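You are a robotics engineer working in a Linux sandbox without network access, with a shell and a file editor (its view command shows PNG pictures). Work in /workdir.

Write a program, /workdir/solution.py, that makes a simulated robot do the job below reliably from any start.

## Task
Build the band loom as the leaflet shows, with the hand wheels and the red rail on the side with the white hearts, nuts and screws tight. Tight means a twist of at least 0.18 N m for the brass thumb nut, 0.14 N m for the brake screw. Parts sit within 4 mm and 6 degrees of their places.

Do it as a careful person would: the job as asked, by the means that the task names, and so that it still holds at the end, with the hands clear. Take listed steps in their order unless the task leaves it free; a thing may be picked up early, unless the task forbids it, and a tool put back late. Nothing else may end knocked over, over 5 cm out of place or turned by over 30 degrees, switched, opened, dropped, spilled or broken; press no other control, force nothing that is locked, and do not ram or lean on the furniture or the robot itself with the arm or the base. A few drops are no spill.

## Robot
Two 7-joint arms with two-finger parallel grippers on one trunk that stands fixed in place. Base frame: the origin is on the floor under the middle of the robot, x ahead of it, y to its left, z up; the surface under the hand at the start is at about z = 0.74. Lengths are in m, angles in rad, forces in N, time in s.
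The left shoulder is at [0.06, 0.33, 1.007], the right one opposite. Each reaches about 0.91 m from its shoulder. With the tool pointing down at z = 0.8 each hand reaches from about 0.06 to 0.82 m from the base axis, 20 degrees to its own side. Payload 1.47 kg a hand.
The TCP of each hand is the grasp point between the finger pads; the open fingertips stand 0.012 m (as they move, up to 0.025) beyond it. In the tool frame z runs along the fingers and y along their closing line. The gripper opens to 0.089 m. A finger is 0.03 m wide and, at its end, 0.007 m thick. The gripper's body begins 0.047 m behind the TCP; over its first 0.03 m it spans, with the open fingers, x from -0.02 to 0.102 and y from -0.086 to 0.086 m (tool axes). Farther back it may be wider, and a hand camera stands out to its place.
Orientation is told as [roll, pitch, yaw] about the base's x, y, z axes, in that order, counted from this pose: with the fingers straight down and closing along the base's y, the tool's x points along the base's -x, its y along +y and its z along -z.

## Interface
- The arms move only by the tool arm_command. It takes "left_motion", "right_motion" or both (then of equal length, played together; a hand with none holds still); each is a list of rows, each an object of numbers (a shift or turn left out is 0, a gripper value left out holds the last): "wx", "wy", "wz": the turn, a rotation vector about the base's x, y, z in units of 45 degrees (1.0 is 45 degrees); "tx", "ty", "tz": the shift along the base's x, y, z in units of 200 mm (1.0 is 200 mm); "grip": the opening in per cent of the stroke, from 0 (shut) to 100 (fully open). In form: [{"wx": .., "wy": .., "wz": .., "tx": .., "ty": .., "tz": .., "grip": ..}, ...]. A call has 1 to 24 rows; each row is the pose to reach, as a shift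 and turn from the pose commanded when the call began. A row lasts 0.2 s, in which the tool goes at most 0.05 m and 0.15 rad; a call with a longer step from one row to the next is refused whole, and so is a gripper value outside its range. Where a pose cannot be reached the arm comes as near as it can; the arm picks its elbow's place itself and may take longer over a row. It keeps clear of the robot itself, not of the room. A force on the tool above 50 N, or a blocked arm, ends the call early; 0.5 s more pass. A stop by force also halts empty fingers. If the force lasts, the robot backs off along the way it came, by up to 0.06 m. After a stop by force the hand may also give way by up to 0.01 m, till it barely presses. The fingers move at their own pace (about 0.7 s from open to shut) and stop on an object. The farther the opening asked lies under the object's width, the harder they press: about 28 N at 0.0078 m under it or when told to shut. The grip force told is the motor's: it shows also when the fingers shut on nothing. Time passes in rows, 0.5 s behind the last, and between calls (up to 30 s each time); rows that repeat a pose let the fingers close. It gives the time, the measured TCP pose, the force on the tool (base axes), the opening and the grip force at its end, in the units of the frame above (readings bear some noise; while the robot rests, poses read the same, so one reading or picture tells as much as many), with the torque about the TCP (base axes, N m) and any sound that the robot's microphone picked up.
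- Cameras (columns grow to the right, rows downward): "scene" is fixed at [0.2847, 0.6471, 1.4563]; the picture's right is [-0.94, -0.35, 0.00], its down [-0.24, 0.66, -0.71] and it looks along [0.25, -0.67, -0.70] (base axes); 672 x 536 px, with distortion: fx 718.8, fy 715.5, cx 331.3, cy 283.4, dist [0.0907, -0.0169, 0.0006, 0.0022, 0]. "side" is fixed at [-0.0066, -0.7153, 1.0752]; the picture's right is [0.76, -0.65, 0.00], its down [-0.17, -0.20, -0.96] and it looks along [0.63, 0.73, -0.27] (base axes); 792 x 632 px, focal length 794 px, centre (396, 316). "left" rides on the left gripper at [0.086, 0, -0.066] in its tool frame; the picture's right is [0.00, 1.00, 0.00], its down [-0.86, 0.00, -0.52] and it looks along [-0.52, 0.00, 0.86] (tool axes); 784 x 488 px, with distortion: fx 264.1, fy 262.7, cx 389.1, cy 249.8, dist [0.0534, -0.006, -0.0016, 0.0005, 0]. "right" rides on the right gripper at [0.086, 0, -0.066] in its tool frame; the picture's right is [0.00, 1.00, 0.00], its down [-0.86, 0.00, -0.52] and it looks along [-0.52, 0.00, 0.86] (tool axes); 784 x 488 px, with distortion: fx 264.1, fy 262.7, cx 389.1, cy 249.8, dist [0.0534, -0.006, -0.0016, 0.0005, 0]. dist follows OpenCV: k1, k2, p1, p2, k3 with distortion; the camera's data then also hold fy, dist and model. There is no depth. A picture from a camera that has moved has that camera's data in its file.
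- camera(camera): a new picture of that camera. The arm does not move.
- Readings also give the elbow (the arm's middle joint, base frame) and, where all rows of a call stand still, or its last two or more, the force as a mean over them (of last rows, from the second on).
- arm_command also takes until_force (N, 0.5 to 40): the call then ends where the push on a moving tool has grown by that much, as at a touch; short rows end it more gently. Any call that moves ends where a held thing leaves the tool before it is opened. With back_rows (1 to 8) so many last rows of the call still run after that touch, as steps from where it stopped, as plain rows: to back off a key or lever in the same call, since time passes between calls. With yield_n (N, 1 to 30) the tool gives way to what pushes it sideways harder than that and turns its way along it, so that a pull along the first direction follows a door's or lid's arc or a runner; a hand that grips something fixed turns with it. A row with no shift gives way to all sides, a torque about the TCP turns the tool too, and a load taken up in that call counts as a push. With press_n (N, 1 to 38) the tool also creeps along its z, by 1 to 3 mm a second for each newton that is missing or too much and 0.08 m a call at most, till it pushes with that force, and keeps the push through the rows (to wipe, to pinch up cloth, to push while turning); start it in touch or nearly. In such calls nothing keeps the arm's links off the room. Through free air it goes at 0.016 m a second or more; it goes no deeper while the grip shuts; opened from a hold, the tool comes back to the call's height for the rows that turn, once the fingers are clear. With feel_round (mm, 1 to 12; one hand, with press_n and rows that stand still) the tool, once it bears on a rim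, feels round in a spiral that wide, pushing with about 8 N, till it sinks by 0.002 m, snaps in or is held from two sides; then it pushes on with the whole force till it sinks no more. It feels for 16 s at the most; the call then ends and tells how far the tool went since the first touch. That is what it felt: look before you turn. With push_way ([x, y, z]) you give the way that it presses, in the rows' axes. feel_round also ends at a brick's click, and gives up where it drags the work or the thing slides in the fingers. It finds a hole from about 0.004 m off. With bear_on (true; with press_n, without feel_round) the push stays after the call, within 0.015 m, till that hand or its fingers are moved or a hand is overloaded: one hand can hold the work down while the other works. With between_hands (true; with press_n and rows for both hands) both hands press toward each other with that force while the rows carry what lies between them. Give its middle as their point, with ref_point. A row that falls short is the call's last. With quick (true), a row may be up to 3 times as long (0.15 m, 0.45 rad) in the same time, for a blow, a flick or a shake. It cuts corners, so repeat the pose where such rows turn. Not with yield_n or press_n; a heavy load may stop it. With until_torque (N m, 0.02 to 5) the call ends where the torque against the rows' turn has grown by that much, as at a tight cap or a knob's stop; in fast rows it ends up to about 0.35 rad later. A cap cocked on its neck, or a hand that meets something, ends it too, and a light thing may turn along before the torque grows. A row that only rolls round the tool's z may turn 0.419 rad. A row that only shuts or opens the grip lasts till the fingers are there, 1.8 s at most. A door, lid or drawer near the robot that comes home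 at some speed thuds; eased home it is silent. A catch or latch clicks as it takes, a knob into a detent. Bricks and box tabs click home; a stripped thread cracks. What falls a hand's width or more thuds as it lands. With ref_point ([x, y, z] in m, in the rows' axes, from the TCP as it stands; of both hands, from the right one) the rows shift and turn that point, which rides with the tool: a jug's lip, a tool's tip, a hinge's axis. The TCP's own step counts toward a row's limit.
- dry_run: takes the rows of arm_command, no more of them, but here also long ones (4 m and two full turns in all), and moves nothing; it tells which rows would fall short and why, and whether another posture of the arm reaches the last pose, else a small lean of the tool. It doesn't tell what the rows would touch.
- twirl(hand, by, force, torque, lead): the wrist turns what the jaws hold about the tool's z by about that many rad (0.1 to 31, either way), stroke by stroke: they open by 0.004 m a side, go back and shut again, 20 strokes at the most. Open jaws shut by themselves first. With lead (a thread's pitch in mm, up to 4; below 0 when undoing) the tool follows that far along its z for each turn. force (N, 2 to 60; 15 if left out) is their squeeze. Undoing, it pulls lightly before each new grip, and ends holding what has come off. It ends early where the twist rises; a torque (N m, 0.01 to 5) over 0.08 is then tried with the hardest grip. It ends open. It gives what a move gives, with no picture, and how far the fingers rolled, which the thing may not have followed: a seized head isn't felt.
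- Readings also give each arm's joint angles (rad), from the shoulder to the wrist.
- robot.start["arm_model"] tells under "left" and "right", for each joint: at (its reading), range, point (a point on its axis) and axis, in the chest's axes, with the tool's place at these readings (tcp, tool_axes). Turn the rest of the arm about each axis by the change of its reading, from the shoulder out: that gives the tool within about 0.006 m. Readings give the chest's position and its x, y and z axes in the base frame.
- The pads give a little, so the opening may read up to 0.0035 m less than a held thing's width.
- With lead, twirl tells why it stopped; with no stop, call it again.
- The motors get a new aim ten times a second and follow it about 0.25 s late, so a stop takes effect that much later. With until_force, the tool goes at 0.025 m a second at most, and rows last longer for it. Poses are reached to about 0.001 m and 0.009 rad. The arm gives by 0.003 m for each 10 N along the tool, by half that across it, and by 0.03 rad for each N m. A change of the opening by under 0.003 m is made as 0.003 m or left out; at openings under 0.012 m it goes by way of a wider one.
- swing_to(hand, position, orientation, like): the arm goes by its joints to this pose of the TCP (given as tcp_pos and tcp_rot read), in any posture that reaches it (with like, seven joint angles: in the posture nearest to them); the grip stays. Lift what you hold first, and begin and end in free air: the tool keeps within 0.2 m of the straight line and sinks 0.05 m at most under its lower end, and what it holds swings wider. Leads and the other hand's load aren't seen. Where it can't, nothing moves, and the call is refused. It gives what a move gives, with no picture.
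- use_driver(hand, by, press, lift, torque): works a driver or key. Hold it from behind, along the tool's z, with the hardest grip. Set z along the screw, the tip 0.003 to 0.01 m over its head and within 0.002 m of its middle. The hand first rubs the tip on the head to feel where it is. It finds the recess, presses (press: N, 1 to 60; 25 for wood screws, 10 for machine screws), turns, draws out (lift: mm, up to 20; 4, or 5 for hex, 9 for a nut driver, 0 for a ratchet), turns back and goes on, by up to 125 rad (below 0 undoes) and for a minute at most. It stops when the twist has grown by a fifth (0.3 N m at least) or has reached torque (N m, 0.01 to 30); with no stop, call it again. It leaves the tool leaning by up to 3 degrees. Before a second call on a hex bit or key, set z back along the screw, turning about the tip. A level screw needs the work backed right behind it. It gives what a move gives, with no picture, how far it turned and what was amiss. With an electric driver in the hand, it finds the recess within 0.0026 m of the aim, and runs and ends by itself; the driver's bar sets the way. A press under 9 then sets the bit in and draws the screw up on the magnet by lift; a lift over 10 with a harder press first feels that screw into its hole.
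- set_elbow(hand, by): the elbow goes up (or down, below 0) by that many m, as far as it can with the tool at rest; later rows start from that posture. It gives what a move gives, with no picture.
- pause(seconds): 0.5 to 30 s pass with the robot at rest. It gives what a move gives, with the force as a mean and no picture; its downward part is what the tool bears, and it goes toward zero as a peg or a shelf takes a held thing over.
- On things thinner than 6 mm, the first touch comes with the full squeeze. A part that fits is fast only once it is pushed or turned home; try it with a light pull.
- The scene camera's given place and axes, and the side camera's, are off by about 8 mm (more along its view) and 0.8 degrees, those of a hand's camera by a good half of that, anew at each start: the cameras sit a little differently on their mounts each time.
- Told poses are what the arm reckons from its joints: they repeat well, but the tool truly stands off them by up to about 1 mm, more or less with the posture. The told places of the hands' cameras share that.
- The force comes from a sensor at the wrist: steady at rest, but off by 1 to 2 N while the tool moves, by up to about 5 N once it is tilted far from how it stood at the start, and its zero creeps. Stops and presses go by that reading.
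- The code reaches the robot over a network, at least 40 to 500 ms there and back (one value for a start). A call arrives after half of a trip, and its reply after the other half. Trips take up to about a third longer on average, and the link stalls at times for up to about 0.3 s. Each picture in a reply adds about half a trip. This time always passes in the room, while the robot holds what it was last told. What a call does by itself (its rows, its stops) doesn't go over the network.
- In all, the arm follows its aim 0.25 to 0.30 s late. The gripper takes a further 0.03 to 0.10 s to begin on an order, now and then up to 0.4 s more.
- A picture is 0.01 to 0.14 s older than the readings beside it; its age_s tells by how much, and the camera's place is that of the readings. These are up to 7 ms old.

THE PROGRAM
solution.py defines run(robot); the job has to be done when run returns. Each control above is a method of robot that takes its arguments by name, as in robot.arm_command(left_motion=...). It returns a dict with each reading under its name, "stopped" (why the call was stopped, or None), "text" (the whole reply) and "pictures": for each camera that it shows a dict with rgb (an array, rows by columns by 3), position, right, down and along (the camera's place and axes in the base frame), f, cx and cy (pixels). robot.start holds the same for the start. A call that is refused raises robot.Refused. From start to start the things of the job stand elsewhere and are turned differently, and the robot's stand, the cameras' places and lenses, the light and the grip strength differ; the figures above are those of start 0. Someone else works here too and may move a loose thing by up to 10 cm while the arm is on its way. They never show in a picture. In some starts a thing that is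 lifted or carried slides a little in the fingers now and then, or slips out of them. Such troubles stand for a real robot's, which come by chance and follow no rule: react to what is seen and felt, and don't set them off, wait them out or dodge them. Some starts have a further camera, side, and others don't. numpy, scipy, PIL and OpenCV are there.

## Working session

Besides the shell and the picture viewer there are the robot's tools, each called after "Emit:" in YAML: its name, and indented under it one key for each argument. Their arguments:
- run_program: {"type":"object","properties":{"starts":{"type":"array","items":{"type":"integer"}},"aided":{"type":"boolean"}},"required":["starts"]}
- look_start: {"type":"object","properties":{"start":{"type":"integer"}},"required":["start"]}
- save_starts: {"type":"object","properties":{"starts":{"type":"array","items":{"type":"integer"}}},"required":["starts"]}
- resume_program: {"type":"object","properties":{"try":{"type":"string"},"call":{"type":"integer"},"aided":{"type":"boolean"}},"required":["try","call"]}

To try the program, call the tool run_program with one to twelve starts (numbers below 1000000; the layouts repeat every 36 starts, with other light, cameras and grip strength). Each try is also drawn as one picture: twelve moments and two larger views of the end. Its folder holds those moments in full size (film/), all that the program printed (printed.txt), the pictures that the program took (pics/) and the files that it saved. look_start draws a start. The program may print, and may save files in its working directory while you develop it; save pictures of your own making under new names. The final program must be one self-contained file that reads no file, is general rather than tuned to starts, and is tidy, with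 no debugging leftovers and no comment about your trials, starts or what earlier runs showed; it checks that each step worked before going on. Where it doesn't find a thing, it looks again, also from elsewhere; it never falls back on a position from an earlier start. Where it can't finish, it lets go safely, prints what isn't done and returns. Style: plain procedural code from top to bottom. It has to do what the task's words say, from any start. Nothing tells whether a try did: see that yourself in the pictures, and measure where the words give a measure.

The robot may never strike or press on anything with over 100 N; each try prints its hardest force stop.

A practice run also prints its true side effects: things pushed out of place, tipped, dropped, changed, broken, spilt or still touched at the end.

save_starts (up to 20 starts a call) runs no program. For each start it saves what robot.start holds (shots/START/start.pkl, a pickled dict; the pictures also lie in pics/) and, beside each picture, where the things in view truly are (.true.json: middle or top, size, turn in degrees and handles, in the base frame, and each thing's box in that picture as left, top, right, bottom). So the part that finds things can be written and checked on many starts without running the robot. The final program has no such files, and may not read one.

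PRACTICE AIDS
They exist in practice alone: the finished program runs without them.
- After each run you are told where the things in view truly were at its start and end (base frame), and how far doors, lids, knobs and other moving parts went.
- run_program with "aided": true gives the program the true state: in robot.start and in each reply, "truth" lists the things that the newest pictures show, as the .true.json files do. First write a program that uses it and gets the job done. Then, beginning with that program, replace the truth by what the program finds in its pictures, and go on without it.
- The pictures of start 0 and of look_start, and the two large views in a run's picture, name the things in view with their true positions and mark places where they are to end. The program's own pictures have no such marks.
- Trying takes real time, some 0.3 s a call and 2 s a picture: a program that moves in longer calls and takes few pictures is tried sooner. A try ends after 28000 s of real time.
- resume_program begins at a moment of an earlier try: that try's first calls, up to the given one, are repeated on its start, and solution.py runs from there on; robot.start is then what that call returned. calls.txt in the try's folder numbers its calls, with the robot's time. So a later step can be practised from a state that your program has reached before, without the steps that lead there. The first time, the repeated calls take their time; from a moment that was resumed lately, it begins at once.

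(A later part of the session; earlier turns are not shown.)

```bash
cd /workdir; cat src/e_find.py
```

```text
# ---------------------------------------------------------------- finding things

def covers(kind, points, margin):
    """Which points lie over the mat or the base, grown by the margin."""
    over = np.zeros(len(points), bool)
    for thing in every(kind):
        reach = S["models"][kind]["boxes"][0, 1, :2] + margin
        over |= (np.abs(apply(inverse(thing["pose"]), points)[:, :2]) < reach).all(1)
    return over


def grounded(points, margin):
    """The points set down on each surface that may bear a thing there."""
    points = points * [1, 1, 0]
    off_base = ~covers("base", points, -margin)
    return np.vstack([points[off_base & ~covers("mat", points, -margin)] + TABLE_Z * Z,
                      points[off_base & covers("mat", points, margin)] + MAT_Z * Z,
                      points[covers("base", points, margin)] + BASE_Z * Z])


def lattice(low, high, step):
    """The whole multiples of a step that lie in a box."""
    ranges = [np.arange(np.ceil(a / step), b / step + 1e-6) for a, b in zip(low, high)]
    return step * np.stack(np.meshgrid(*ranges), -1).reshape(-1, 3)


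def tops_of(boxes):
    """The middles of the tops of the boxes' upright hulls, and the hulls' half sizes."""
    halves = (np.abs(boxes[0][:, :3, :3]) @ boxes[1][..., None])[..., 0]
    return boxes[0][:, :3, 3] + halves * Z, halves


def perches(model, low, high, step):
    """Grid points in a box at which a thing may lie on others or hang from them."""
    boxes, margin = obstacles(lost(S["things"])), max(model["radius"] - 0.012, 0.004)
    points = [lattice(np.maximum(top - half * [1, 1, 0] - margin, low),
                      np.minimum(top + half * [1, 1, 0] + [margin, margin, min(model["radius"], 0.045)], high), step)
              for top, half, size in zip(*tops_of(boxes), boxes[1]) if np.median(size) < 0.05]
    return np.unique(np.vstack(points), axis=0)


def ground_under(point):
    return BASE_Z if covers("base", point[None], 0)[0] else MAT_Z if covers("mat", point[None], 0)[0] else TABLE_Z


def orientations(model, step, leaning):
    """The orientations in which a thing may lie, or else lean."""
    ups = model["rests"]
    if leaning:
        slopes = [a for a in np.arange(0, 360, 22.5) if a % 90 or model["round"]]
        ups = [turn(axis, a) @ up for axis, up in ((Y, Z), (X, Z), (Z, X))[:3 - 2 * model["round"]] for a in slopes]
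    headings = turn(Z, np.arange(0, 360, 180 / np.ceil(min(model["size"] / step * 1.2, 45))))
    R = np.concatenate([headings @ turn_onto(up, Z) for up in ups])
    return R[distinct(model, R, 3 if len(headings) > 40 else 7)]


def search_step(model):
    return np.clip(model["size"] / 14, 2.5 * MM, 8 * MM)


def prepared(view, colour, others):
    """A view with its distances to the edges of a colour, and the depth at which known things block it."""
    depth = np.where(view["free"], np.float32(9), np.float32(0))
    for thing in others:
        if thing["kind"] not in ("mat", "base", "leaflet"):
            for box in S["models"][thing["kind"]]["hulls"]:
                uv, local = project(view, apply(thing["pose"], list(itertools.product(*box.T))))
                if local[:, 2].min() > 0.02:
                    hull = cv2.fillConvexPoly(np.zeros(depth.shape, np.uint8), cv2.convexHull(uv.astype(np.int32)), 1)
                    np.minimum(depth, local[:, 2].max(), out=depth, where=hull > 0)
    coloured = has_colour(view["rgb"], colour).astype(np.uint8)
    distances = edge_distances(view, coloured)
    return dict(view, distances=distances, depth=depth.astype(np.float16),
                nearest=np.where(cv2.dilate(coloured, np.ones((7, 7))), distances.min(0), np.uint8(255)))


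def in_sight(view, points):
    """Which points a prepared view shows, their pixels and their depths."""
    uv, local = project(view, points)
    return (at_pixels(view["depth"], uv) > local[..., 2]) & (local[..., 2] > 0.03), uv, local[..., 2]


def match(model, poses, views, slack, least=-1):
    """How well the outline at each pose lies on edges in the views; poses that fall under the least are given up."""
    tally, alive = np.zeros((len(poses), 2)), np.ones(len(poses), bool)
    for view in views:
        shown = np.flatnonzero(alive)
        shown = shown[in_sight(view, poses[shown, :3, 3])[0] | (model["size"] > 0.1)]
        for first in range(0, len(shown), 4000):
            some = shown[first:first + 4000]
            tally[some] += np.transpose(outline_match(model, poses[some], view, slack))
        alive &= tally[:, 1] > least * tally[:, 0] - 0.2
    return alive * tally[:, 1] / (tally[:, 0] + 0.6)


def guesses(model, views, middle, reach, effort):
    """Poses on a grid round a place at which the model may be, the likeliest first.

    By the effort, it lies flat (0), may also lean (1), or rests on other things (2).
    """
    step, thickness = search_step(model), np.sort(model["high"] - model["low"])[1]
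    low, high = np.r_[np.subtract(middle[:2], reach) - step / 2, 0], np.r_[np.add(middle[:2], reach) + step / 2, 0]
    flat, leaning, points = orientations(model, step, False), orientations(model, step, True), lattice(low, high, step)
    ground = grounded(points, min(model["size"] / 3, 0.03)) if every("mat") else points + MAT_Z * Z
    choices = [(ground, flat)]
    if effort == 2:
        choices = [(perches(model, low + 0.76 * Z, high + 0.91 * Z, step), np.concatenate([flat, leaning]))]
    elif effort == 1:
        choices.append((ground, leaning))
    elif model["size"] < 0.05:
        choices.append((ground[covers("mat", ground, 0.02) & ~covers("mat", ground, -0.01)], leaning))
    poses, scores = np.zeros((0, 4, 4)), np.zeros(0)
    for points, R in choices:
        heights = np.round(lowest(model, R), 3) * (effort < 2)
        for height in np.unique(heights):
            seeds, votes = points + height * Z, np.zeros((2, len(points)))
            for view in views:
                shown, uv, depth = in_sight(view, seeds)
                near = at_pixels(view["nearest"], uv)
                votes += [shown, shown & (near < 255) & (near * depth / view["f"] / 4 < thickness / 2 + step)]
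            seeds = seeds[(votes[1] >= min(len(views), 2)) & (votes[1] >= 0.5 * votes[0])]
            for some in np.array_split(seeds, len(seeds) * np.sum(heights == height) // 40000 + 1):
                fresh = pose(some[:, None], R[heights == height]).reshape(-1, 4, 4)
                fresh = fresh[fresh[:, 2, 3] - np.tile(lowest(model, R[heights == height]), len(some)) > TABLE_Z - step]
                poses, scores = np.concatenate([poses, fresh]), np.r_[scores, match(model, fresh, views, step, 0.35)]
                best = np.argsort(-scores)[:min(np.count_nonzero(scores), 20000)]
                poses, scores = poses[best], scores[best]
    return poses


def polished(model, poses, views):
    """The best matching pose round each of these rough ones, and its match."""
    random = np.random.default_rng(0)
    for reach in search_step(model) * np.array([0.9, 0.45, 0.25]):
        steps = random.uniform(-reach, reach, (90, 4)) * (np.arange(90) > 0)[:, None]
        tries = pose(poses[:, None, :3, 3] + steps[:, :3] * [1, 1, 0.3],
                     turn(Z, np.degrees(steps[:, 3] / model["radius"])) @ poses[:, None, :3, :3])
        scores = match(model, tries.reshape(-1, 4, 4), views, reach / 2).reshape(len(poses), -1)
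        poses = tries[np.arange(len(poses)), scores.argmax(1)]
    return poses, scores.max(1)


def laid_flat(model, T):
    """The pose in which the thing rests on the surface under it, if it nearly does."""
    ups = (model["flips"] @ model["rests"].T).transpose(0, 2, 1).reshape(-1, 3)
    up = T[2, :3]
    if model["round"]:
        ups = np.c_[np.outer(length(ups[:, :2]), unit(up[:2])), ups[:, 2]]
    rest = ups[np.argmax(ups @ up)]
    if rest @ up < 0.96:
        return None
    R = turn_onto(T[:3, :3] @ rest, Z) @ T[:3, :3]
    return pose([*T[:2, 3], ground_under(T[:3, 3]) + lowest(model, R)], R)


def settle(kind, T, views, others):
    """Fits a thing as it lies flat and as it leans; gives the merit and the pose of the more credible fit."""
    model, fits = S["models"][kind], []
    free = fit_pose(kind, T, views, others, (3, 3, 2, 1.5))
    flat = laid_flat(model, T)
    flat = laid_flat(model, free) if flat is None else pose(T[:3, 3], flat[:3, :3])
    if flat is not None:
        flat = fit_pose(kind, flat, views, others, (3, 2, 1.5, 1.5), (0.02, 0.02, 3e-4, 1e-4, 1e-4, 0.5))
        fits.append((merit(kind, flat, views, others) - hovering(kind, flat, others), flat))
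    fits.append((merit(kind, free, views, others) - hovering(kind, free, others) - 0.05, free))
    return max(fits, key=lambda fit: fit[0])


def hovering(kind, T, others):
    """What speaks against a pose that rests on nothing, or sinks into a surface or a thing, unless it is at a seat."""
    if any(length(spot_pose(seat)[:2, 3] - T[:2, 3]) < 4 * MM for seat in empty_seats(kind)):
        return 0
    model = S["models"][kind]
    levels = grounded(apply(T, model["edges"][:, :3]), 4 * MM)[:, 2] if every("mat") else np.array([TABLE_Z, MAT_Z])
    height = T[2, 3] - lowest(model, T[:3, :3]) - levels
    here, lower = gaps(placed_boxes(model, shifted(T, np.outer([0, -4 * MM], Z))), obstacles(lost(S["things"]))).min(1)
    most = 0.03 if lower < min(here - 2 * MM, 0) else 0.12
    off_ground = np.clip(20 * (height - 2 * MM), 0, most) + np.clip(25 * (-height - 1 * MM), 0, 0.5)
    buried = [inside(S["models"][other["kind"]], apply(inverse(other["pose"]) @ T, model["patches"][-1][0])).mean()
              for other in others if T[2, 2] < 0.95]
    return off_ground.min() + 0.3 * sum(buried)


def look_alikes(model, T):
    """Other poses in which the thing would fill much the same room: turned over or round, in rows slid along."""
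    extent, middle = model["high"] - model["low"], (model["high"] + model["low"]) / 2
    if model["size"] < 0.06:
        bulk, R = model["body"].mean(0), orientations(model, 0.003, False)
        level, ground = T[2, 3] - lowest(model, T[:3, :3]), ground_under(T[:3, 3])
        poses = pose(apply(T, bulk) - R @ bulk, R)
        poses[:, 2, 3] = (level if level > ground + 0.012 else ground) + lowest(model, R)
        return np.concatenate([poses, [T @ pose(2 * bulk[2] * Z, turn(X, 180))]])[:, None]
    R = Rotation.create_group("O").as_matrix()
    R = np.concatenate([[np.eye(3)], R[np.abs(np.abs(R) @ extent - extent).max(1) < 5 * MM]])
    poses = [T @ pose(middle - r @ middle, r) for r in R[distinct(model, R, 10)]]
    poses = np.array([other for other in poses if (laid_flat(model, other) is None) == (laid_flat(model, T) is None)])
    slides = np.arange(-48, 49, 4) * MM if model["size"] > 0.1 else [0]
    return shifted(poses[:, None], np.outer(slides, T[:3, np.argmax(extent)]))


def best_alike(kind, fit, views, others):
    """The merit and the pose of the most credible one among a fit, its look-alikes and its twin."""
    model = S["models"][kind]
    rows = look_alikes(model, fit[1])
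    if rows.shape[1] == 1 and len(rows) < 25:
        rows = polished(model, rows[:, 0], views)[0][:, None]
    rough = np.array([[merit(kind, T, views[:3], others, 4) for T in row] for row in rows])
    tries = [rows[k, rough[k].argmax()] for k in np.argsort(-rough.max(1))[:3]]
    score, T = max([fit] + [settle(kind, T, views, others) for T in tries], key=lambda fit: fit[0])
    if "twin" in SHAPES[kind]:
        twin = settle(kind, T @ model["twin"], views, others)
        if twin[0] + 0.01 * twin_gain(kind, T, views, others) > score:
            return max(twin[0], score - 0.03), twin[1]
    return score, T


def leans_round(kind, T, views, others):
    """The likeliest poses in which the thing would lean a little more or less, on the same ground."""
    model = S["models"][kind]
    R = np.concatenate([turn(turn(Z, a) @ X, [10, 22]) for a in range(0, 360, 45)]) @ T[:3, :3]
    poses = pose(T[:3, 3] + np.outer(lowest(model, R) - lowest(model, T[:3, :3]), Z), R)
    rough, scores = polished(model, poses, views)
    fitted = [fit_pose(kind, T, views, others, (8, 6, 4, 3, 2)) for T in poses if model["size"] > 0.06]
    return [*rough[np.argsort(-scores)[:3]], *sorted(fitted, key=lambda T: -merit(kind, T, views, others))[:2]]


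def overlaps(kind, T, others):
    """Whether a thing at a pose would lie in one of the others, or under the leaflet."""
    body = apply(T, S["models"][kind]["body"])
    for other in others:
        model, local = S["models"][other["kind"]], apply(inverse(other["pose"]), body)
        zenith = 9 * other["pose"][2, :3]
        within = blocked(model, local, zenith, 0) if other["kind"] == "leaflet" else inside(model, local)
        if within.mean() > {"base": 0.45, "leaflet": 0.6, "mat": 1}.get(other["kind"], 0.25):
            return True
    return False


def nearest_views(views, point, count):
    """The prepared views that show a point from nearest by."""
    showing = [view for view in views if in_sight(view, point)[0]]
    return sorted(showing, key=lambda view: length(project(view, point)[1]))[:count]


def empty_seats(kind):
    return [seat for seat in S["seats"] if seat["kind"] == kind and seat["on"]["pose"] is not None and not seat["part"]]


def likely_poses(kind, middle, reach):
    """Sets of poses near a place: where lost things of this kind were, and at all depths in each empty seat."""
    sets = [t["last"][None] for t in lost(S["things"]) if t["kind"] == kind and t.get("last") is not None]
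    for seat in empty_seats(kind):
        rises = np.arange(-THREAD * bool(seat["torque"]), min(seat["depth"], 0.025), 0.003)
        sets.append(shifted(spot_pose(seat), np.outer(rises, Z)))
    return [poses for poses in sets if (np.abs(poses[0, :2, 3] - middle[:2]) < np.add(reach, 0.01)).all()]


def candidates(kind, views, middle, reach, effort, count):
    """The best fitting thing of this kind at each of the likeliest places."""
    model, others, places, found = S["models"][kind], known(), [], []
    views = [prepared(view, model["colour"], others) for view in views]
    poses = guesses(model, views, middle, reach, effort)
    for T in likely_poses(kind, middle, reach) * (effort < 2):
        near = nearest_views(views, T[0, :3, 3], 6)
        if near:
            places.append((*polished(model, T, near), near))
    while len(poses) and len(places) < 3 * count + 2:
        here = length(poses[:, :3, 3] - poses[0, :3, 3]) < min(0.4 * model["size"], 0.03)
        tries, poses = poses[here][:300], poses[~here]
        near = nearest_views(views, tries[0, :3, 3], 6)
        if near and not overlaps(kind, tries[0], others):
            places.append((*polished(model, tries[distinct(model, tries[:, :3, :3], 25)[:6]], near), near))
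    for tries, scores, near in sorted(places, key=lambda place: -place[1].max()):
        tries = tries[np.argsort(-scores)[:3]]
        if len(found) == count or overlaps(kind, tries[0], [c for c in found if c["merit"] > SURE]):
            continue
        fits = [settle(kind, T, near, others) for T in tries]
        score, T = max(fits, key=lambda fit: fit[0])
        beaten = 0.2
        while effort and beaten < score < SURE:
            beaten = score + 0.02
            fits += [settle(kind, lean, near, others) for lean in leans_round(kind, T, near, others)]
            score, T = max(fits, key=lambda fit: fit[0])
        if score > 0.3:
            score, T = best_alike(kind, (score, T), near, others)
        plain = [dict(view, distances=None, depth=None, nearest=None) for view in near[:4]]
        found.append(dict(kind=kind, pose=T, merit=score, views=plain))
    return found


def merit(kind, T, views, others, radius=2.5):
    score, count = agreement(kind, T, views, others, radius, np.inf if S["models"][kind]["round"] else 1.5)
    return score * count / (count + 0.25)


def known(without=()):
    return [t for t in S["things"] if t["pose"] is not None and not any(t is w for w in without)]


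def find(things, views, middle, reach, least=SURE, thorough=False):
    """Gives the things that have no pose the best fitting ones near a place; tells the doubtful fits left over."""
    kinds = [thing["kind"] for thing in lost(things)]
    passes = [0] if not thorough else [1, 2] if S["seats"] else [1]
    found = [c for kind, effort in itertools.product(sorted(set(kinds)), passes)
             for c in candidates(kind, views, middle, reach, effort, len(kinds) + 2)]
    found.sort(key=lambda c: -c["merit"])
    for c in found:
        waiting = [thing for thing in lost(things) if thing["kind"] == c["kind"]]
        if waiting and c["merit"] > least and not overlaps(c["kind"], c["pose"], known()):
            waiting[0].update(c)
            if S["models"][c["kind"]]["footed"]:
                tell_foot(waiting[0])
    return [c for c in found if c["merit"] > 0.25 and not overlaps(c["kind"], c["pose"], known())]


def tell_foot(thing):
    """A post's foot is the end that it was before; else the lower end or, if it has toppled, the one nearer the mat."""
    T, last, mat = thing["pose"], thing.get("last"), every("mat")[0]
    ends = apply(inverse(mat["pose"]) @ T, np.outer([-0.03, 0.03], Z))
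    upright = np.diff(3 * ends[:, 2] + (np.abs(ends[:, :2]) - S["models"]["mat"]["high"][:2]).max(1))[0]
    if last is not None and abs(last[:3, 2] @ T[:3, 2]) > 0.7:
        upright = last[:3, 2] @ T[:3, 2]
    if upright < 0:
        thing["pose"] = T @ pose(R=turn(Y, 180))
    if abs(T[2, 2]) < 0.8:
        thing["toppled"] = True


def lost(things):
    return [thing for thing in things if thing["pose"] is None]


def look(hand, target, count, distance=0.26):
    """Takes pictures of a place from sides that differ as much as the arm allows."""
    ray = CAMERA_AXES @ unit(np.array([0, -0.3, 1]))
    downward = turn(Y, np.degrees(np.arcsin(-ray[0]))) @ TOOL_AT_ZERO
    leans = [np.eye(3)] + [turn(turn(Z, a) @ X, b) for a in range(0, 360, 30) for b in (18, 33, 48)]
    R = (np.array(leans)[:, None] @ turn(Z, np.arange(0, 360, 30)) @ downward).reshape(-1, 3, 3)
    R = R[R[:, 2, 2] < -0.7]
    tools, rays = pose(target - R @ (CAMERA_AT + distance * ray), R), R @ ray
    joints, usable = in_reach(hand, tools)
    around = obstacles()
    usable &= (hand_room(tools, FULL_GAP, around) > 0.015) & (arm_room(hand, joints, around) > 0.015)
    for other in known():
        if length(other["pose"][:3, 3] - target) > 0.03 and other["kind"] not in ("mat", "base"):
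            model, back = S["models"][other["kind"]], inverse(other["pose"])
            usable &= ~blocked(model, apply(back, target - distance * rays), apply(back, target), 0)
    views, fresh = [], np.full(len(R), 2.0)
    while len(views) < count and usable.any():
        effort = np.abs(joints - natural_joints(hand)).max(1)
        k = np.argmax(np.where(usable, fresh - 0.2 * effort - 2 * np.abs(rays[:, 2] + 0.92) - R[:, 2, 2], -9))
        usable[k] = False
        try:
            travel(hand, tools[k], None if S["held"][hand] else FULL_GAP)
        except Blocked:
            continue
        views.append(take_view(hand))
        apart = np.arccos(np.clip((np.einsum("nij,ij->n", R, R[k]) - 1) / 2, -1, 1))
        fresh = np.minimum(fresh, np.minimum(length(rays - rays[k]) / 0.6, 1) + np.minimum(apart / 1.4, 1))
    return views


def reset_calibration(views):
    S.update(mount=dict.fromkeys(HANDS, np.eye(4)), zero=dict.fromkeys(HANDS, np.zeros(7)))
    for view in views:
        place_view(view)


def calibrate(views, radii):
    """Finds how the cameras sit on their mounts and how far the joints read off, together with the base's pose."""
    base = every("base")[0]
    prior = np.diag(1 / np.square([1, 1, 1e-6, 1e-6, 1e-6, 1] + 2 * ([0.0015] * 6 + [0.0003] * 7)))
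    for radius in radii:
        offsets = [np.r_[step_between(S["mount"][hand], np.eye(4)), -S["zero"][hand]] for hand in HANDS]
        H, g = prior.copy(), prior @ np.concatenate([np.zeros(6), *offsets])
        for view in views:
            edges = shown_edges(S["models"]["base"], base["pose"], view, known([base]))
            edges = edges[np.abs(edges[:, 2]) < 1e-4]
            if len(edges) > 30:
                e = edge_misses(edges, base["pose"], view, radius)
                shift, spin = view["levers"][:3].T, view["levers"][3:].T
                shift = shift + np.cross(spin, base["pose"][:3, 3] - view["tool"][:3, 3])
                by_arm = np.c_[e["by_camera"], -e["by_thing"] @ np.c_[shift, spin].T]
                J = np.hstack([e["by_thing"]] + [by_arm * (view["hand"] == hand) for hand in HANDS])
                H, g = H + J.T * e["weight"] @ J, g + J.T * e["weight"] @ e["miss"]
        steps = np.linalg.solve(H, g)
        base["pose"] = nudged(base["pose"], steps[:6])
        for hand, step in zip(HANDS, steps[6:].reshape(2, 13)):
            S["mount"][hand] = S["mount"][hand] @ nudged(np.eye(4), step[:6])
            S["zero"][hand] = S["zero"][hand] + step[6:]
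        for view in views:
            place_view(view)
```

```bash
cd /workdir; cat src/f_survey.py src/g_plan.py
```

```text
# ---------------------------------------------------------------- the first look round

def set_up(robot):
    start = robot.start
    S.update(robot=robot, reading=start, arms=start["arm_model"], chest=np.array(start["chest position"]),
             things=[], seats=[], failed=[], held=dict.fromkeys(HANDS),
             models={kind: make_model(shape) for kind, shape in SHAPES.items()})
    reset_calibration([])
    for hand in HANDS:
        move(hand, shifted(tool_pose(hand), Z * (1.1 - tool_pose(hand)[2, 3])), gap=FULL_GAP)
    for hand in HANDS:
        swing(hand, park_pose(hand))


def add(*kinds):
    things = [dict(kind=kind, pose=None) for kind in kinds]
    S["things"] += things
    return things


def levelled(T, height):
    return pose([*T[:2, 3], height], turn(Z, np.degrees(np.arctan2(T[1, 0], T[0, 0]))))


def on_base(x, y, z=0):
    """A point given in mm from the middle of the base's top, with the hearts toward -x."""
    return apply(every("base")[0]["pose"], np.array([x, y, z]) * MM)


def calibrated(views):
    """Calibrates the cameras on the base; tells how well it then shows to the hand that sees it less well."""
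    base = every("base")[0]
    base["pose"] = levelled(base["pose"], BASE_Z)
    for widest in (20, 28, 14):
        calibrate(views, np.geomspace(widest, 1.5, 40))
        worst = min(agreement("base", base["pose"], [view for view in views if view["hand"] == hand])[0]
                    for hand in {view["hand"] for view in views})
        if worst > 0.72:
            break
    return worst


def find_leaflet(leaflet, views):
    """Gives the leaflet its best pose and tells its merit; its printed frames mimic its edges, so slides are tried."""
    lose(leaflet)
    poses, fits = [c["pose"] for c in candidates("leaflet", views, (0.8, 0), 0.3, 0, 3)], [(0, None)]
    for _ in range(2):
        poses = [fit_pose("leaflet", T, views, known(), (8, 6, 4, 3)) for T in poses]
        fits += [(merit("leaflet", T, views, known()), T) for T in poses]
        score, T = max(fits, key=lambda fit: fit[0])
        poses = shifted(T, np.outer(np.arange(-0.12, 0.13, 0.012), T[:3, 1])) if score else []
    leaflet["pose"] = T
    return score


def find_base():
    """Finds the base and the leaflet from high above."""
    base, leaflet = add("base", "leaflet")
    views = []
    for hand, y, least in (("left", 0.05, 0.5), ("left", 0.2, LIKELY), ("right", -0.15, 0.25)):
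        views += look(hand, np.array([0.58, y, MAT_Z]), 3, 0.43)
        find([base], views[::-1], (0.55, 0), (0.35, 0.4), 0.15)
        if base["pose"] is None or calibrated(views) < SURE:
            base["pose"] = None
            reset_calibration(views)
        elif find_leaflet(leaflet, views) > least:
            return views
    raise Trouble("the base or the leaflet was not found")


def whiteness(points, views):
    """How white the views show these points, by the median."""
    pixels = [(view, project(view, points)[0]) for view in views]
    return np.median(np.vstack([at_pixels(view["rgb"], uv)[at_pixels(view["free"], uv)] for view, uv in pixels]).min(1))


def find_hearts(views):
    """Turns the base's frame so that the white hearts lie toward its -x."""
    base = every("base")[0]
    here, opposite = (whiteness([on_base(x, -55), on_base(x, 55)], views) for x in (-69, 69))
    log("hearts", here, opposite)
    if opposite > here:
        base["pose"] = base["pose"] @ pose(R=turn(Z, 180))


def find_mat(views):
    """The mat is the green patch round the base."""
    x, y = np.meshgrid(np.arange(-500, 500, 4), np.arange(-700, 700, 4))
    points = apply(every("base")[0]["pose"], np.stack([x, y, np.full(x.shape, -24)], 2) * MM)
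    votes = np.zeros(x.shape)
    for view in views:
        uv = project(view, points)[0]
        votes += at_pixels(view["free"], uv) * (has_colour(at_pixels(view["rgb"], uv), "green") - 0.4)
    green = cv2.morphologyEx((votes > 0.5).astype(np.uint8), cv2.MORPH_OPEN, np.ones((3, 3)))
    patch = max(cv2.findContours(green, cv2.RETR_EXTERNAL, cv2.CHAIN_APPROX_NONE)[0], key=cv2.contourArea)
    corners = cv2.boxPoints(cv2.minAreaRect(points[patch[:, 0, 1], patch[:, 0, 0], :2].astype(np.float32)))
    short = min(corners[1] - corners[0], corners[2] - corners[1], key=length)
    guess = pose([*corners.mean(0), MAT_Z], turn(Z, np.degrees(np.arctan2(short[1], short[0]))))
    fitted = fit_pose("mat", guess, views, known(), (8, 6, 4, 3, 2), (0.02, 0.02, 1e-5, 1e-5, 1e-5, 0.1))
    add("mat")[0]["pose"] = fitted


def look_round():
    """Takes pictures of the whole work place with both hands, and calibrates their cameras on the base."""
    views = find_base()
    middle = on_base(0, 0)
    for hand, places in (("left", [(-0.12, 0.33), (0.1, 0.36), (0.2, 0.15)]), ("right", [(-0.1, -0.33), (0.1, -0.3)])):
        views += look(hand, middle, 4)
        for x, y in places:
            views += look(hand, middle + [x, y, 0], 2)
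    if calibrated(views) < SURE:
        raise Trouble("the cameras could not be calibrated")
    find_leaflet(every("leaflet")[0], views)
    find_hearts(views)
    return views


def look_closer(point, count, distance):
    """Pictures of a place by the hand that is nearer to it, or else by the other."""
    for hand in sorted(HANDS, key=lambda hand: (not S["held"][hand], length(shoulder(hand) - point))):
        views = look(hand, point, count, distance)
        if views:
            return views
    return []


def seek(things, views, middle, reach, least=LIKELY):
    """Finds things in the views, looking closer where a fit is doubtful; tells whether all are found."""
    for thorough in (False, True):
        doubtful = find(things, views, middle, reach, thorough=thorough)
        for c in doubtful[:len(lost(things)) + 2]:
            same = [thing for thing in lost(things) if thing["kind"] == c["kind"]]
            if same and not overlaps(c["kind"], c["pose"], known()):
                close = look_closer(c["pose"][:3, 3], 3, 0.15 + S["models"][c["kind"]]["size"] / 2)
                views += close
                find(lost(things), close + c["views"][:max(2 - len(close), 0)], c["pose"][:3, 3], 0.03, least, True)
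        if not lost(things):
            return True
    return False


def seek_everywhere(things, views, first=0):
    """Searches the whole work place, with more pictures from elsewhere for as long as something is missing."""
    rounds = [([], LIKELY), ([(x, y) for y in (380, 130, -130, -380) for x in (-140, 170)], LIKELY - 0.04),
              ([(x, y) for y in (-460, -230, 0, 230, 460) for x in (-180, 40, 260)], LIKELY - 0.09)]
    for places, least in rounds[first:]:
        views += [view for x, y in places for view in look_closer(on_base(x, y, -24), 1, 0.24)]
        if seek(things, views[-22:], on_base(60, 0), (0.33, 0.58) if places else (0.31, 0.47), least):
            return
    raise Trouble(f"the {lost(things)[0]['kind']} was not found")


def find_holder(thing):
    """A holder is under the thing that it holds."""
    kind = HOLDERS[thing["kind"]]
    along = thing["pose"][:3, 2 if S["models"][thing["kind"]]["round"] else 0]
    guess = pose(thing["pose"][:3, 3], turn(Z, np.degrees(np.arctan2(along[1], along[0]))))
    guess = levelled(guess, ground_under(guess[:3, 3]) - S["models"][kind]["low"][2])
    guess = fit_pose(kind, guess, thing["views"], known(), (3, 2), (0.001, 0.001, 1e-5, 1e-5, 1e-5, 0.01))
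    add(kind)[0]["pose"] = guess


def find_parts(views):
    find_mat(views)
    held = add(*HOLDERS)
    seek_everywhere(held, views)
    for thing in held:
        find_holder(thing)
    for kinds in (["screw block"], ["red rail", "blue rail"], ["notched post"] * 4 + ["grooved post"] * 2,
                  ["washer"] * 2, ["nut"] * 2, ["screw"] * 2):
        seek_everywhere(add(*kinds), views)
    for thing in S["things"]:
        thing.pop("views", None)


# ---------------------------------------------------------------- planning grips

def grips_of(kind):
    """Tool poses in a thing's frame, the widths there, and costs that are low for a broad hold near the middle."""
    model = S["models"][kind]
    if "grips" not in model:
        across, back = (a.ravel() * MM for a in np.meshgrid(np.arange(-14.5, 15), np.arange(1.5, 25)))
        found = []
        for axis, width, points, insets in GRIPS[kind]:
            width, reach, rows = width * MM, tip_reach(width * MM), []
            by_faces = model["round"] and axis[2] == 1
            under = width / 2 - (1.2 if by_faces else 0.5) * MM
            pads = [np.c_[across, np.full(across.shape, side * under), reach - back] for side in (-1, 1)]
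            R = turn_onto(Y, axis) @ turn(Y, [0] if by_faces else np.arange(0, 360, 15))[:, None] @ turn(Z, [0, 180])
            R = R.reshape(-1, 3, 3)
            asides = (0, -0.01, 0.01, -0.02, 0.02)[:5 if by_faces else 3 if model["size"] < 0.06 else 1]
            for point, inset, aside in itertools.product(np.array(points) * MM, np.array(insets) * MM, asides):
                tools = pose(point - R @ [aside, 0, reach - inset], R)
                room = gaps(placed_boxes(hand_model(width + PLAY), tools), placed_boxes(model, np.eye(4))).min(1)
                rows += [(T, min(inside(model, apply(T, pad)).sum() for pad in pads), length(point), aside)
                         for T in tools[room > (2 if model["round"] else 4) * MM]]
            broadest = min(max(row[1] for row in rows), 250)
            for T, area, offset, aside in rows:
                if area > 0.15 * broadest:
                    cost = 0.25 * broadest / min(area, broadest) + offset * (4 + 50 * offset) + 50 * abs(aside)
                    found.append((T, width, cost, aside == 0))
        model["grips"] = dict(zip(("tools", "widths", "costs", "centred"), map(np.array, zip(*found))))
    return model["grips"]


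def variants(model, T):
    """The poses that are as good for a thing as this one."""
    if not model["round"]:
        return T @ pose(R=model["swaps"])
    level = unit(np.cross(Z, T[:3, 2])) if abs(T[2, 2]) < 0.9999 else Y
    R = np.stack([np.cross(level, T[:3, 2]), level, T[:3, 2]], 1)
    return pose(T[:3, 3], (R @ model["swaps"][:, None] @ turn(Z, np.arange(0, 360, 15))).reshape(-1, 3, 3))


def aligned(model, T, goal):
    """The pose that is as good as the goal and needs the least turn from T."""
    options = goal[:3, :3] @ model["swaps"]
    if model["round"]:
        options = [turn_onto(T[:3, 2], R[:, 2]) @ T[:3, :3] for R in options]
    return pose(goal[:3, 3], max(options, key=lambda R: np.trace(R.T @ T[:3, :3])))


def backed(T, distance):
    return shifted(T, -distance * T[..., :3, 2])


def efforts(tools, width, play, rise, around):
    """For both hands, what it costs to work at each tool pose: coming along the fingers, closing and going up."""
    costs, gap = np.full((2, len(tools)), np.inf), width + play
    ok = np.flatnonzero((tools[:, 2, 2] < -0.38) & (np.abs(tools[:, 2, 1]) < 0.72))
    room = np.full(len(tools), 0.008)
    for back, up in ((0, 0), (APPROACH / 2, 0), (APPROACH, 0), (0, rise / 2), (0, rise)):
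        if len(ok):
            room[ok] = np.minimum(room[ok], hand_room(shifted(backed(tools[ok], back), up * Z), gap, around, 0.011))
            ok = ok[room[ok] > 0.6 * MM]
    ok = ok[gaps(placed_boxes(solid(finger_boxes(width)[:2]), tools[ok]), around, 1 * MM).min(1) > 0]
    for k, hand in enumerate(HANDS):
        near = ok[length(tools[ok, :3, 3] - 0.25 * tools[ok, :3, 2] - shoulder(hand)) < 0.8]
        if len(near):
            poses = np.concatenate([tools[near], backed(tools[near], APPROACH), shifted(tools[near], rise * Z)])
            joints, reached = in_reach(hand, poses)
            reached &= arm_room(hand, joints, around) > 0.01
            joints, reached = joints.reshape(3, -1, 7), reached.reshape(3, -1).all(0)
            strain = 0.02 * joints[0, :, 6] ** 2 + 0.1 * joints[0, :, 4] ** 2
            strain += 2 * np.maximum(0.9 - joints[..., 3].min(0), 0)
            slant = 2.5 * (1 + tools[near, 2, 2]) + 1.5 * np.abs(tools[near, 2, 1])
            costs[k, near] = np.where(reached, strain + slant + 120 * (0.008 - room[near]), np.inf)
        for T in (T for failed, T in S["failed"] if failed == hand):
            costs[k] += 1.5 * (length(tools[:, :3, 3] - T[:3, 3]) < 0.02) * (
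                np.einsum("nij,ij->n", tools[:, :3, :3], T[:3, :3]) > 2.8)
    return costs


def holds(kind, spot, around, grips, wanted, play, leans=(0,)):
    """For both hands and each wanted grip: the least cost and the tool pose of holding a thing at a spot.

    A thing may lean about its x in the closing fingers, at a cost.
    """
    poses = np.array([variants(S["models"][kind], spot_pose(spot) @ pose(R=turn(X, lean))) for lean in leans])
    tools = poses.reshape(-1, 1, 4, 4) @ grips["tools"]
    costs = np.full((2,) + tools.shape[:2], np.inf)
    for width in np.unique(grips["widths"][wanted]):
        some = wanted & (grips["widths"] == width)
        costs[:, :, some] = efforts(tools[:, some].reshape(-1, 4, 4), width, play, spot["depth"] + HOVER,
                                    around).reshape(2, len(tools), -1)
    costs += np.repeat(np.abs(leans) / 12, poses.shape[1])[:, None]
    return costs.min(1), tools[costs.argmin(1), np.arange(len(wanted))]


def make_spot(on, at, depth=0, **details):
    """A place for a part, given in the frame of the thing it is on; depth is how far the part goes down into it."""
    return dict(on=on, at=at, depth=depth, **details)


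def spot_pose(spot):
    return spot["on"]["pose"] @ spot["at"]


def depth_of(thing):
    """How far a thing has to rise to be free of what it may be in or on."""
    return max([0.018] + [seat["depth"] for seat in empty_seats(thing["kind"])
                          if length(spot_pose(seat)[:2, 3] - thing["pose"][:2, 3]) < 0.01])


def stopovers(thing, around):
    """Free places where a thing can be put down to be gripped anew or by the other hand."""
    model, mat = S["models"][thing["kind"]], every("mat")[0]
    x, y = np.meshgrid(np.arange(-0.15, 0.151, 0.015), np.arange(-0.39, 0.391, 0.015))
    points = np.c_[x.ravel(), y.ravel(), np.zeros(x.size)]
    frames = mat["pose"] @ pose(points + 0.03 * Z)
    room = gaps((frames, np.tile([1e-3, 1e-3, 0.03], (len(points), 1))), around, 0.08)
    reach = np.max([length(frames[:, :2, 3] - shoulder(hand)[:2]) for hand in HANDS], 0)
    worth, spots = np.minimum(room, 0.065) - 0.15 * np.abs(reach - 0.58), []
    for _ in range(3):
        point = points[np.argmax(np.where(room > min(model["radius"], 0.025) + 0.008, worth, -9))]
        worth = worth - 0.05 * (length(points - point) < 0.12)
        for up in model["steady"]:
            R = turn(Z, np.arange(0, 360, 45)) @ turn_onto(up, Z)
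            spots += [make_spot(mat, pose(point + lowest(model, r) * Z, r @ flip))
                      for r in R[distinct(model, R, 10)] for flip in model["flips"][:1 + model["footed"]]]
    return [spot for spot in spots if gaps(placed_boxes(model, spot_pose(spot)), around).min() > 0.01
            and covers("mat", apply(spot_pose(spot), model["body"]), -0.01).all()]


def cradle_spots(thing, around):
    """A rail is rolled over by way of a free cradle, in whose slots it rests on one of its long edges."""
    model, mat, spots = S["models"][thing["kind"]], every("mat")[0], []
    for cradle, side, (roll, edge) in itertools.product(every("cradle"), (-1, 1), ((45, -3), (135, 9))):
        R = turn(X, side * roll)
        T = cradle["pose"] @ pose(MM * (11.4 * Z - R @ [0, -9 * side, edge]), R)
        if "rail" in thing["kind"] and gaps(placed_boxes(model, shifted(T, 0.012 * Z)), around).min() > 0:
            spots.append(make_spot(mat, inverse(mat["pose"]) @ T))
    return spots


def tipping_spots(thing, spots):
    """A nut on its head is let go just over the mat and nearly on its rim, onto which it then tips."""
    return [make_spot(spot["on"], shifted(spot["at"] @ pose(R=turn(Y, -14)), 5 * MM * Z)) for spot in spots
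            if thing["kind"] == "nut" and thing["pose"][2, 2] < -0.9 and spot["at"][2, 0] > 0.99]


def route(thing, goal, hops, play):
    """The cheapest way of a thing to its goal in so many moves at the most: its cost and its first move."""
    kind, around, grips = thing["kind"], obstacles([thing]), grips_of(thing["kind"])
    wanted = grips["centred"] | (play < PLAY)
    spots = [goal, make_spot(thing, np.eye(4), depth_of(thing))]
    options = [holds(kind, goal, around, grips, wanted, play),
               holds(kind, spots[1], around, grips, wanted, play, (0, -10, 10, -18, 18) if "rail" in kind else (0,))]
    wanted = (grips["centred"] & (hops > 2)) | np.isfinite(options[0][0]).any(0) | np.isfinite(options[1][0]).any(0)
    if hops > 1 and np.isfinite(options[1][0]).any():
        free = stopovers(thing, around)
        spots += free + cradle_spots(thing, around) + tipping_spots(thing, free)
        options += [holds(kind, spot, around, grips, wanted, play) for spot in spots[2:]]
    costs = np.array([option[0] + grips["costs"] / 2 for option in options])
    moves = np.array([(costs + leaving).min((1, 2)) for leaving in costs]) + 1.2
    moves[:, 1] = np.inf
    remaining = np.r_[0, np.full(len(spots) - 1, np.inf)]
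    for _ in range(hops - 1):
        remaining = np.minimum(remaining, (moves + remaining).min(1))
    stop = np.argmin(moves[1] + remaining)
    k, g = np.unravel_index(np.argmin(costs[1] + costs[stop]), costs.shape[1:])
    return dict(cost=moves[1, stop] + remaining[stop], thing=thing, spot=spots[stop], hand=HANDS[k], play=play,
                grip=grips["tools"][g], width=grips["widths"][g], take=options[1][1][k, g], put=options[stop][1][k, g])


def plan(things, goal):
    """The next move for one of the things, the one that gets to the goal most easily if any gets there at once."""
    best = min((route(thing, goal, 1, PLAY) for thing in things), key=lambda way: way["cost"])
    for thing, (hops, play, good) in itertools.product(things, ((2, PLAY, 3.3), (6, PLAY / 2, 9))):
        if best["cost"] > (good if thing is things[0] else 99):
            best = min(best, route(thing, goal, hops, play), key=lambda way: way["cost"])
    return best


def any_grip(thing):
    """The easiest way to pick a part up, never mind how it can then be set down."""
    grips, spot = grips_of(thing["kind"]), make_spot(thing, np.eye(4), depth_of(thing))
    costs, tools = holds(thing["kind"], spot, obstacles([thing]), grips, grips["widths"] > 0, PLAY / 2)
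    k, g = np.unravel_index(np.argmin(costs + grips["costs"]), costs.shape)
    return dict(cost=costs[k, g], thing=thing, hand=HANDS[k], play=PLAY / 2, grip=grips["tools"][g],
                width=grips["widths"][g], take=tools[k, g])


def touches(model, T, heading):
    """Poses of the shut fingers from which to move a part along a heading, and which of them press on its top.

    They stand behind it, or on top of it if it rolls or lies on something smoother than the mat.
    """
    fingers, middle = finger_model(0), apply(T, model["body"].mean(0))
    leans = np.concatenate([turn(X, [0, -25, 25]), turn(Y, [-25, 25])])[:, None] @ turn(Z, [0, 90, 180, 270])
    R, ground = heading @ leans.reshape(-1, 3, 3) @ TOOL_AT_ZERO, ground_under(middle)
    low = pose(np.c_[middle[:2] - tip_reach(0) * R[:, :2, 2], ground + 3 * MM + lowest(fingers, R)], R)
    ways = np.tile(-heading[:, 0], (len(R), 1))
    if ground != MAT_Z or (model["round"] and abs(T[2, 2]) < 0.7):
        tops = [shifted(low, (apply(T, point) - middle) * [1, 1, 0]) for point in model["body"][:8]]
        low, ways = np.concatenate([low] + tops), np.vstack([ways, np.tile(Z, (8 * len(R), 1))])
    tools = shifted(low, np.arange(0, model["radius"] + 0.04, 2 * MM)[:, None, None] * ways)
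    clear = gaps(placed_boxes(fingers, tools), placed_boxes(model, T)).min(2) > 1 * MM
    return tools[clear.argmax(0), np.arange(len(ways))], ways[:, 2] > 0


def way_out(thing):
    """The best push that takes a part from where there is no room for a grip into the open."""
    kind, T, around = thing["kind"], thing["last"], obstacles([thing])
    model, grips, ways = S["models"][kind], grips_of(kind), []
    ground, along = ground_under(T[:3, 3]), max(T[:2, :3].T * (model["high"] - model["low"])[:, None], key=length)
    tall = tops_of(around)[0][:, 2] > ground + 4 * MM
    for heading in turn(Z, np.degrees(np.arctan2(along[1], along[0])) + np.arange(0, 360, 45)):
        tools, on_top = touches(model, T, heading)
        for distance in (0.03, 0.06, 0.1):
            shifts = np.outer(np.linspace(0, distance, 11), heading[:, 0])
            room = gaps(placed_boxes(model, shifted(T, shifts)), (around[0][tall], around[1][tall])).min(1)
            jams = room.min() < np.clip(room[0] - 2 * MM, -7 * MM, -2 * MM)
            if jams or ground_under(T[:3, 3] + 1.3 * shifts[-1]) != ground:
                break
            costs = np.max([efforts(shifted(tools, shift), 0, 0, HOVER, around) for shift in shifts[::2]], 0)
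            costs += on_top * (1 + 30 * length(backed(tools, -tip_reach(0))[:, :2, 3] - T[:2, 3]))
            k, g = np.unravel_index(np.argmin(costs), costs.shape)
            if np.isinf(costs[k, g]):
                break
            end = make_spot(dict(pose=shifted(T, shifts[-1])), np.eye(4), 0.018)
            choice = np.isfinite(holds(kind, end, around, grips, grips["centred"], PLAY)[0]).sum()
            ways.append(dict(worth=np.log1p(choice) + 30 * room[-1] - 15 * distance - costs[k, g] / 2, hand=HANDS[k],
                             tool=tools[g], on_top=on_top[g], shift=shifts[-1]))
    if not ways:
        raise Blocked(f"there is no room to grip the {kind} or to push it")
    return max(ways, key=lambda way: way["worth"])
```

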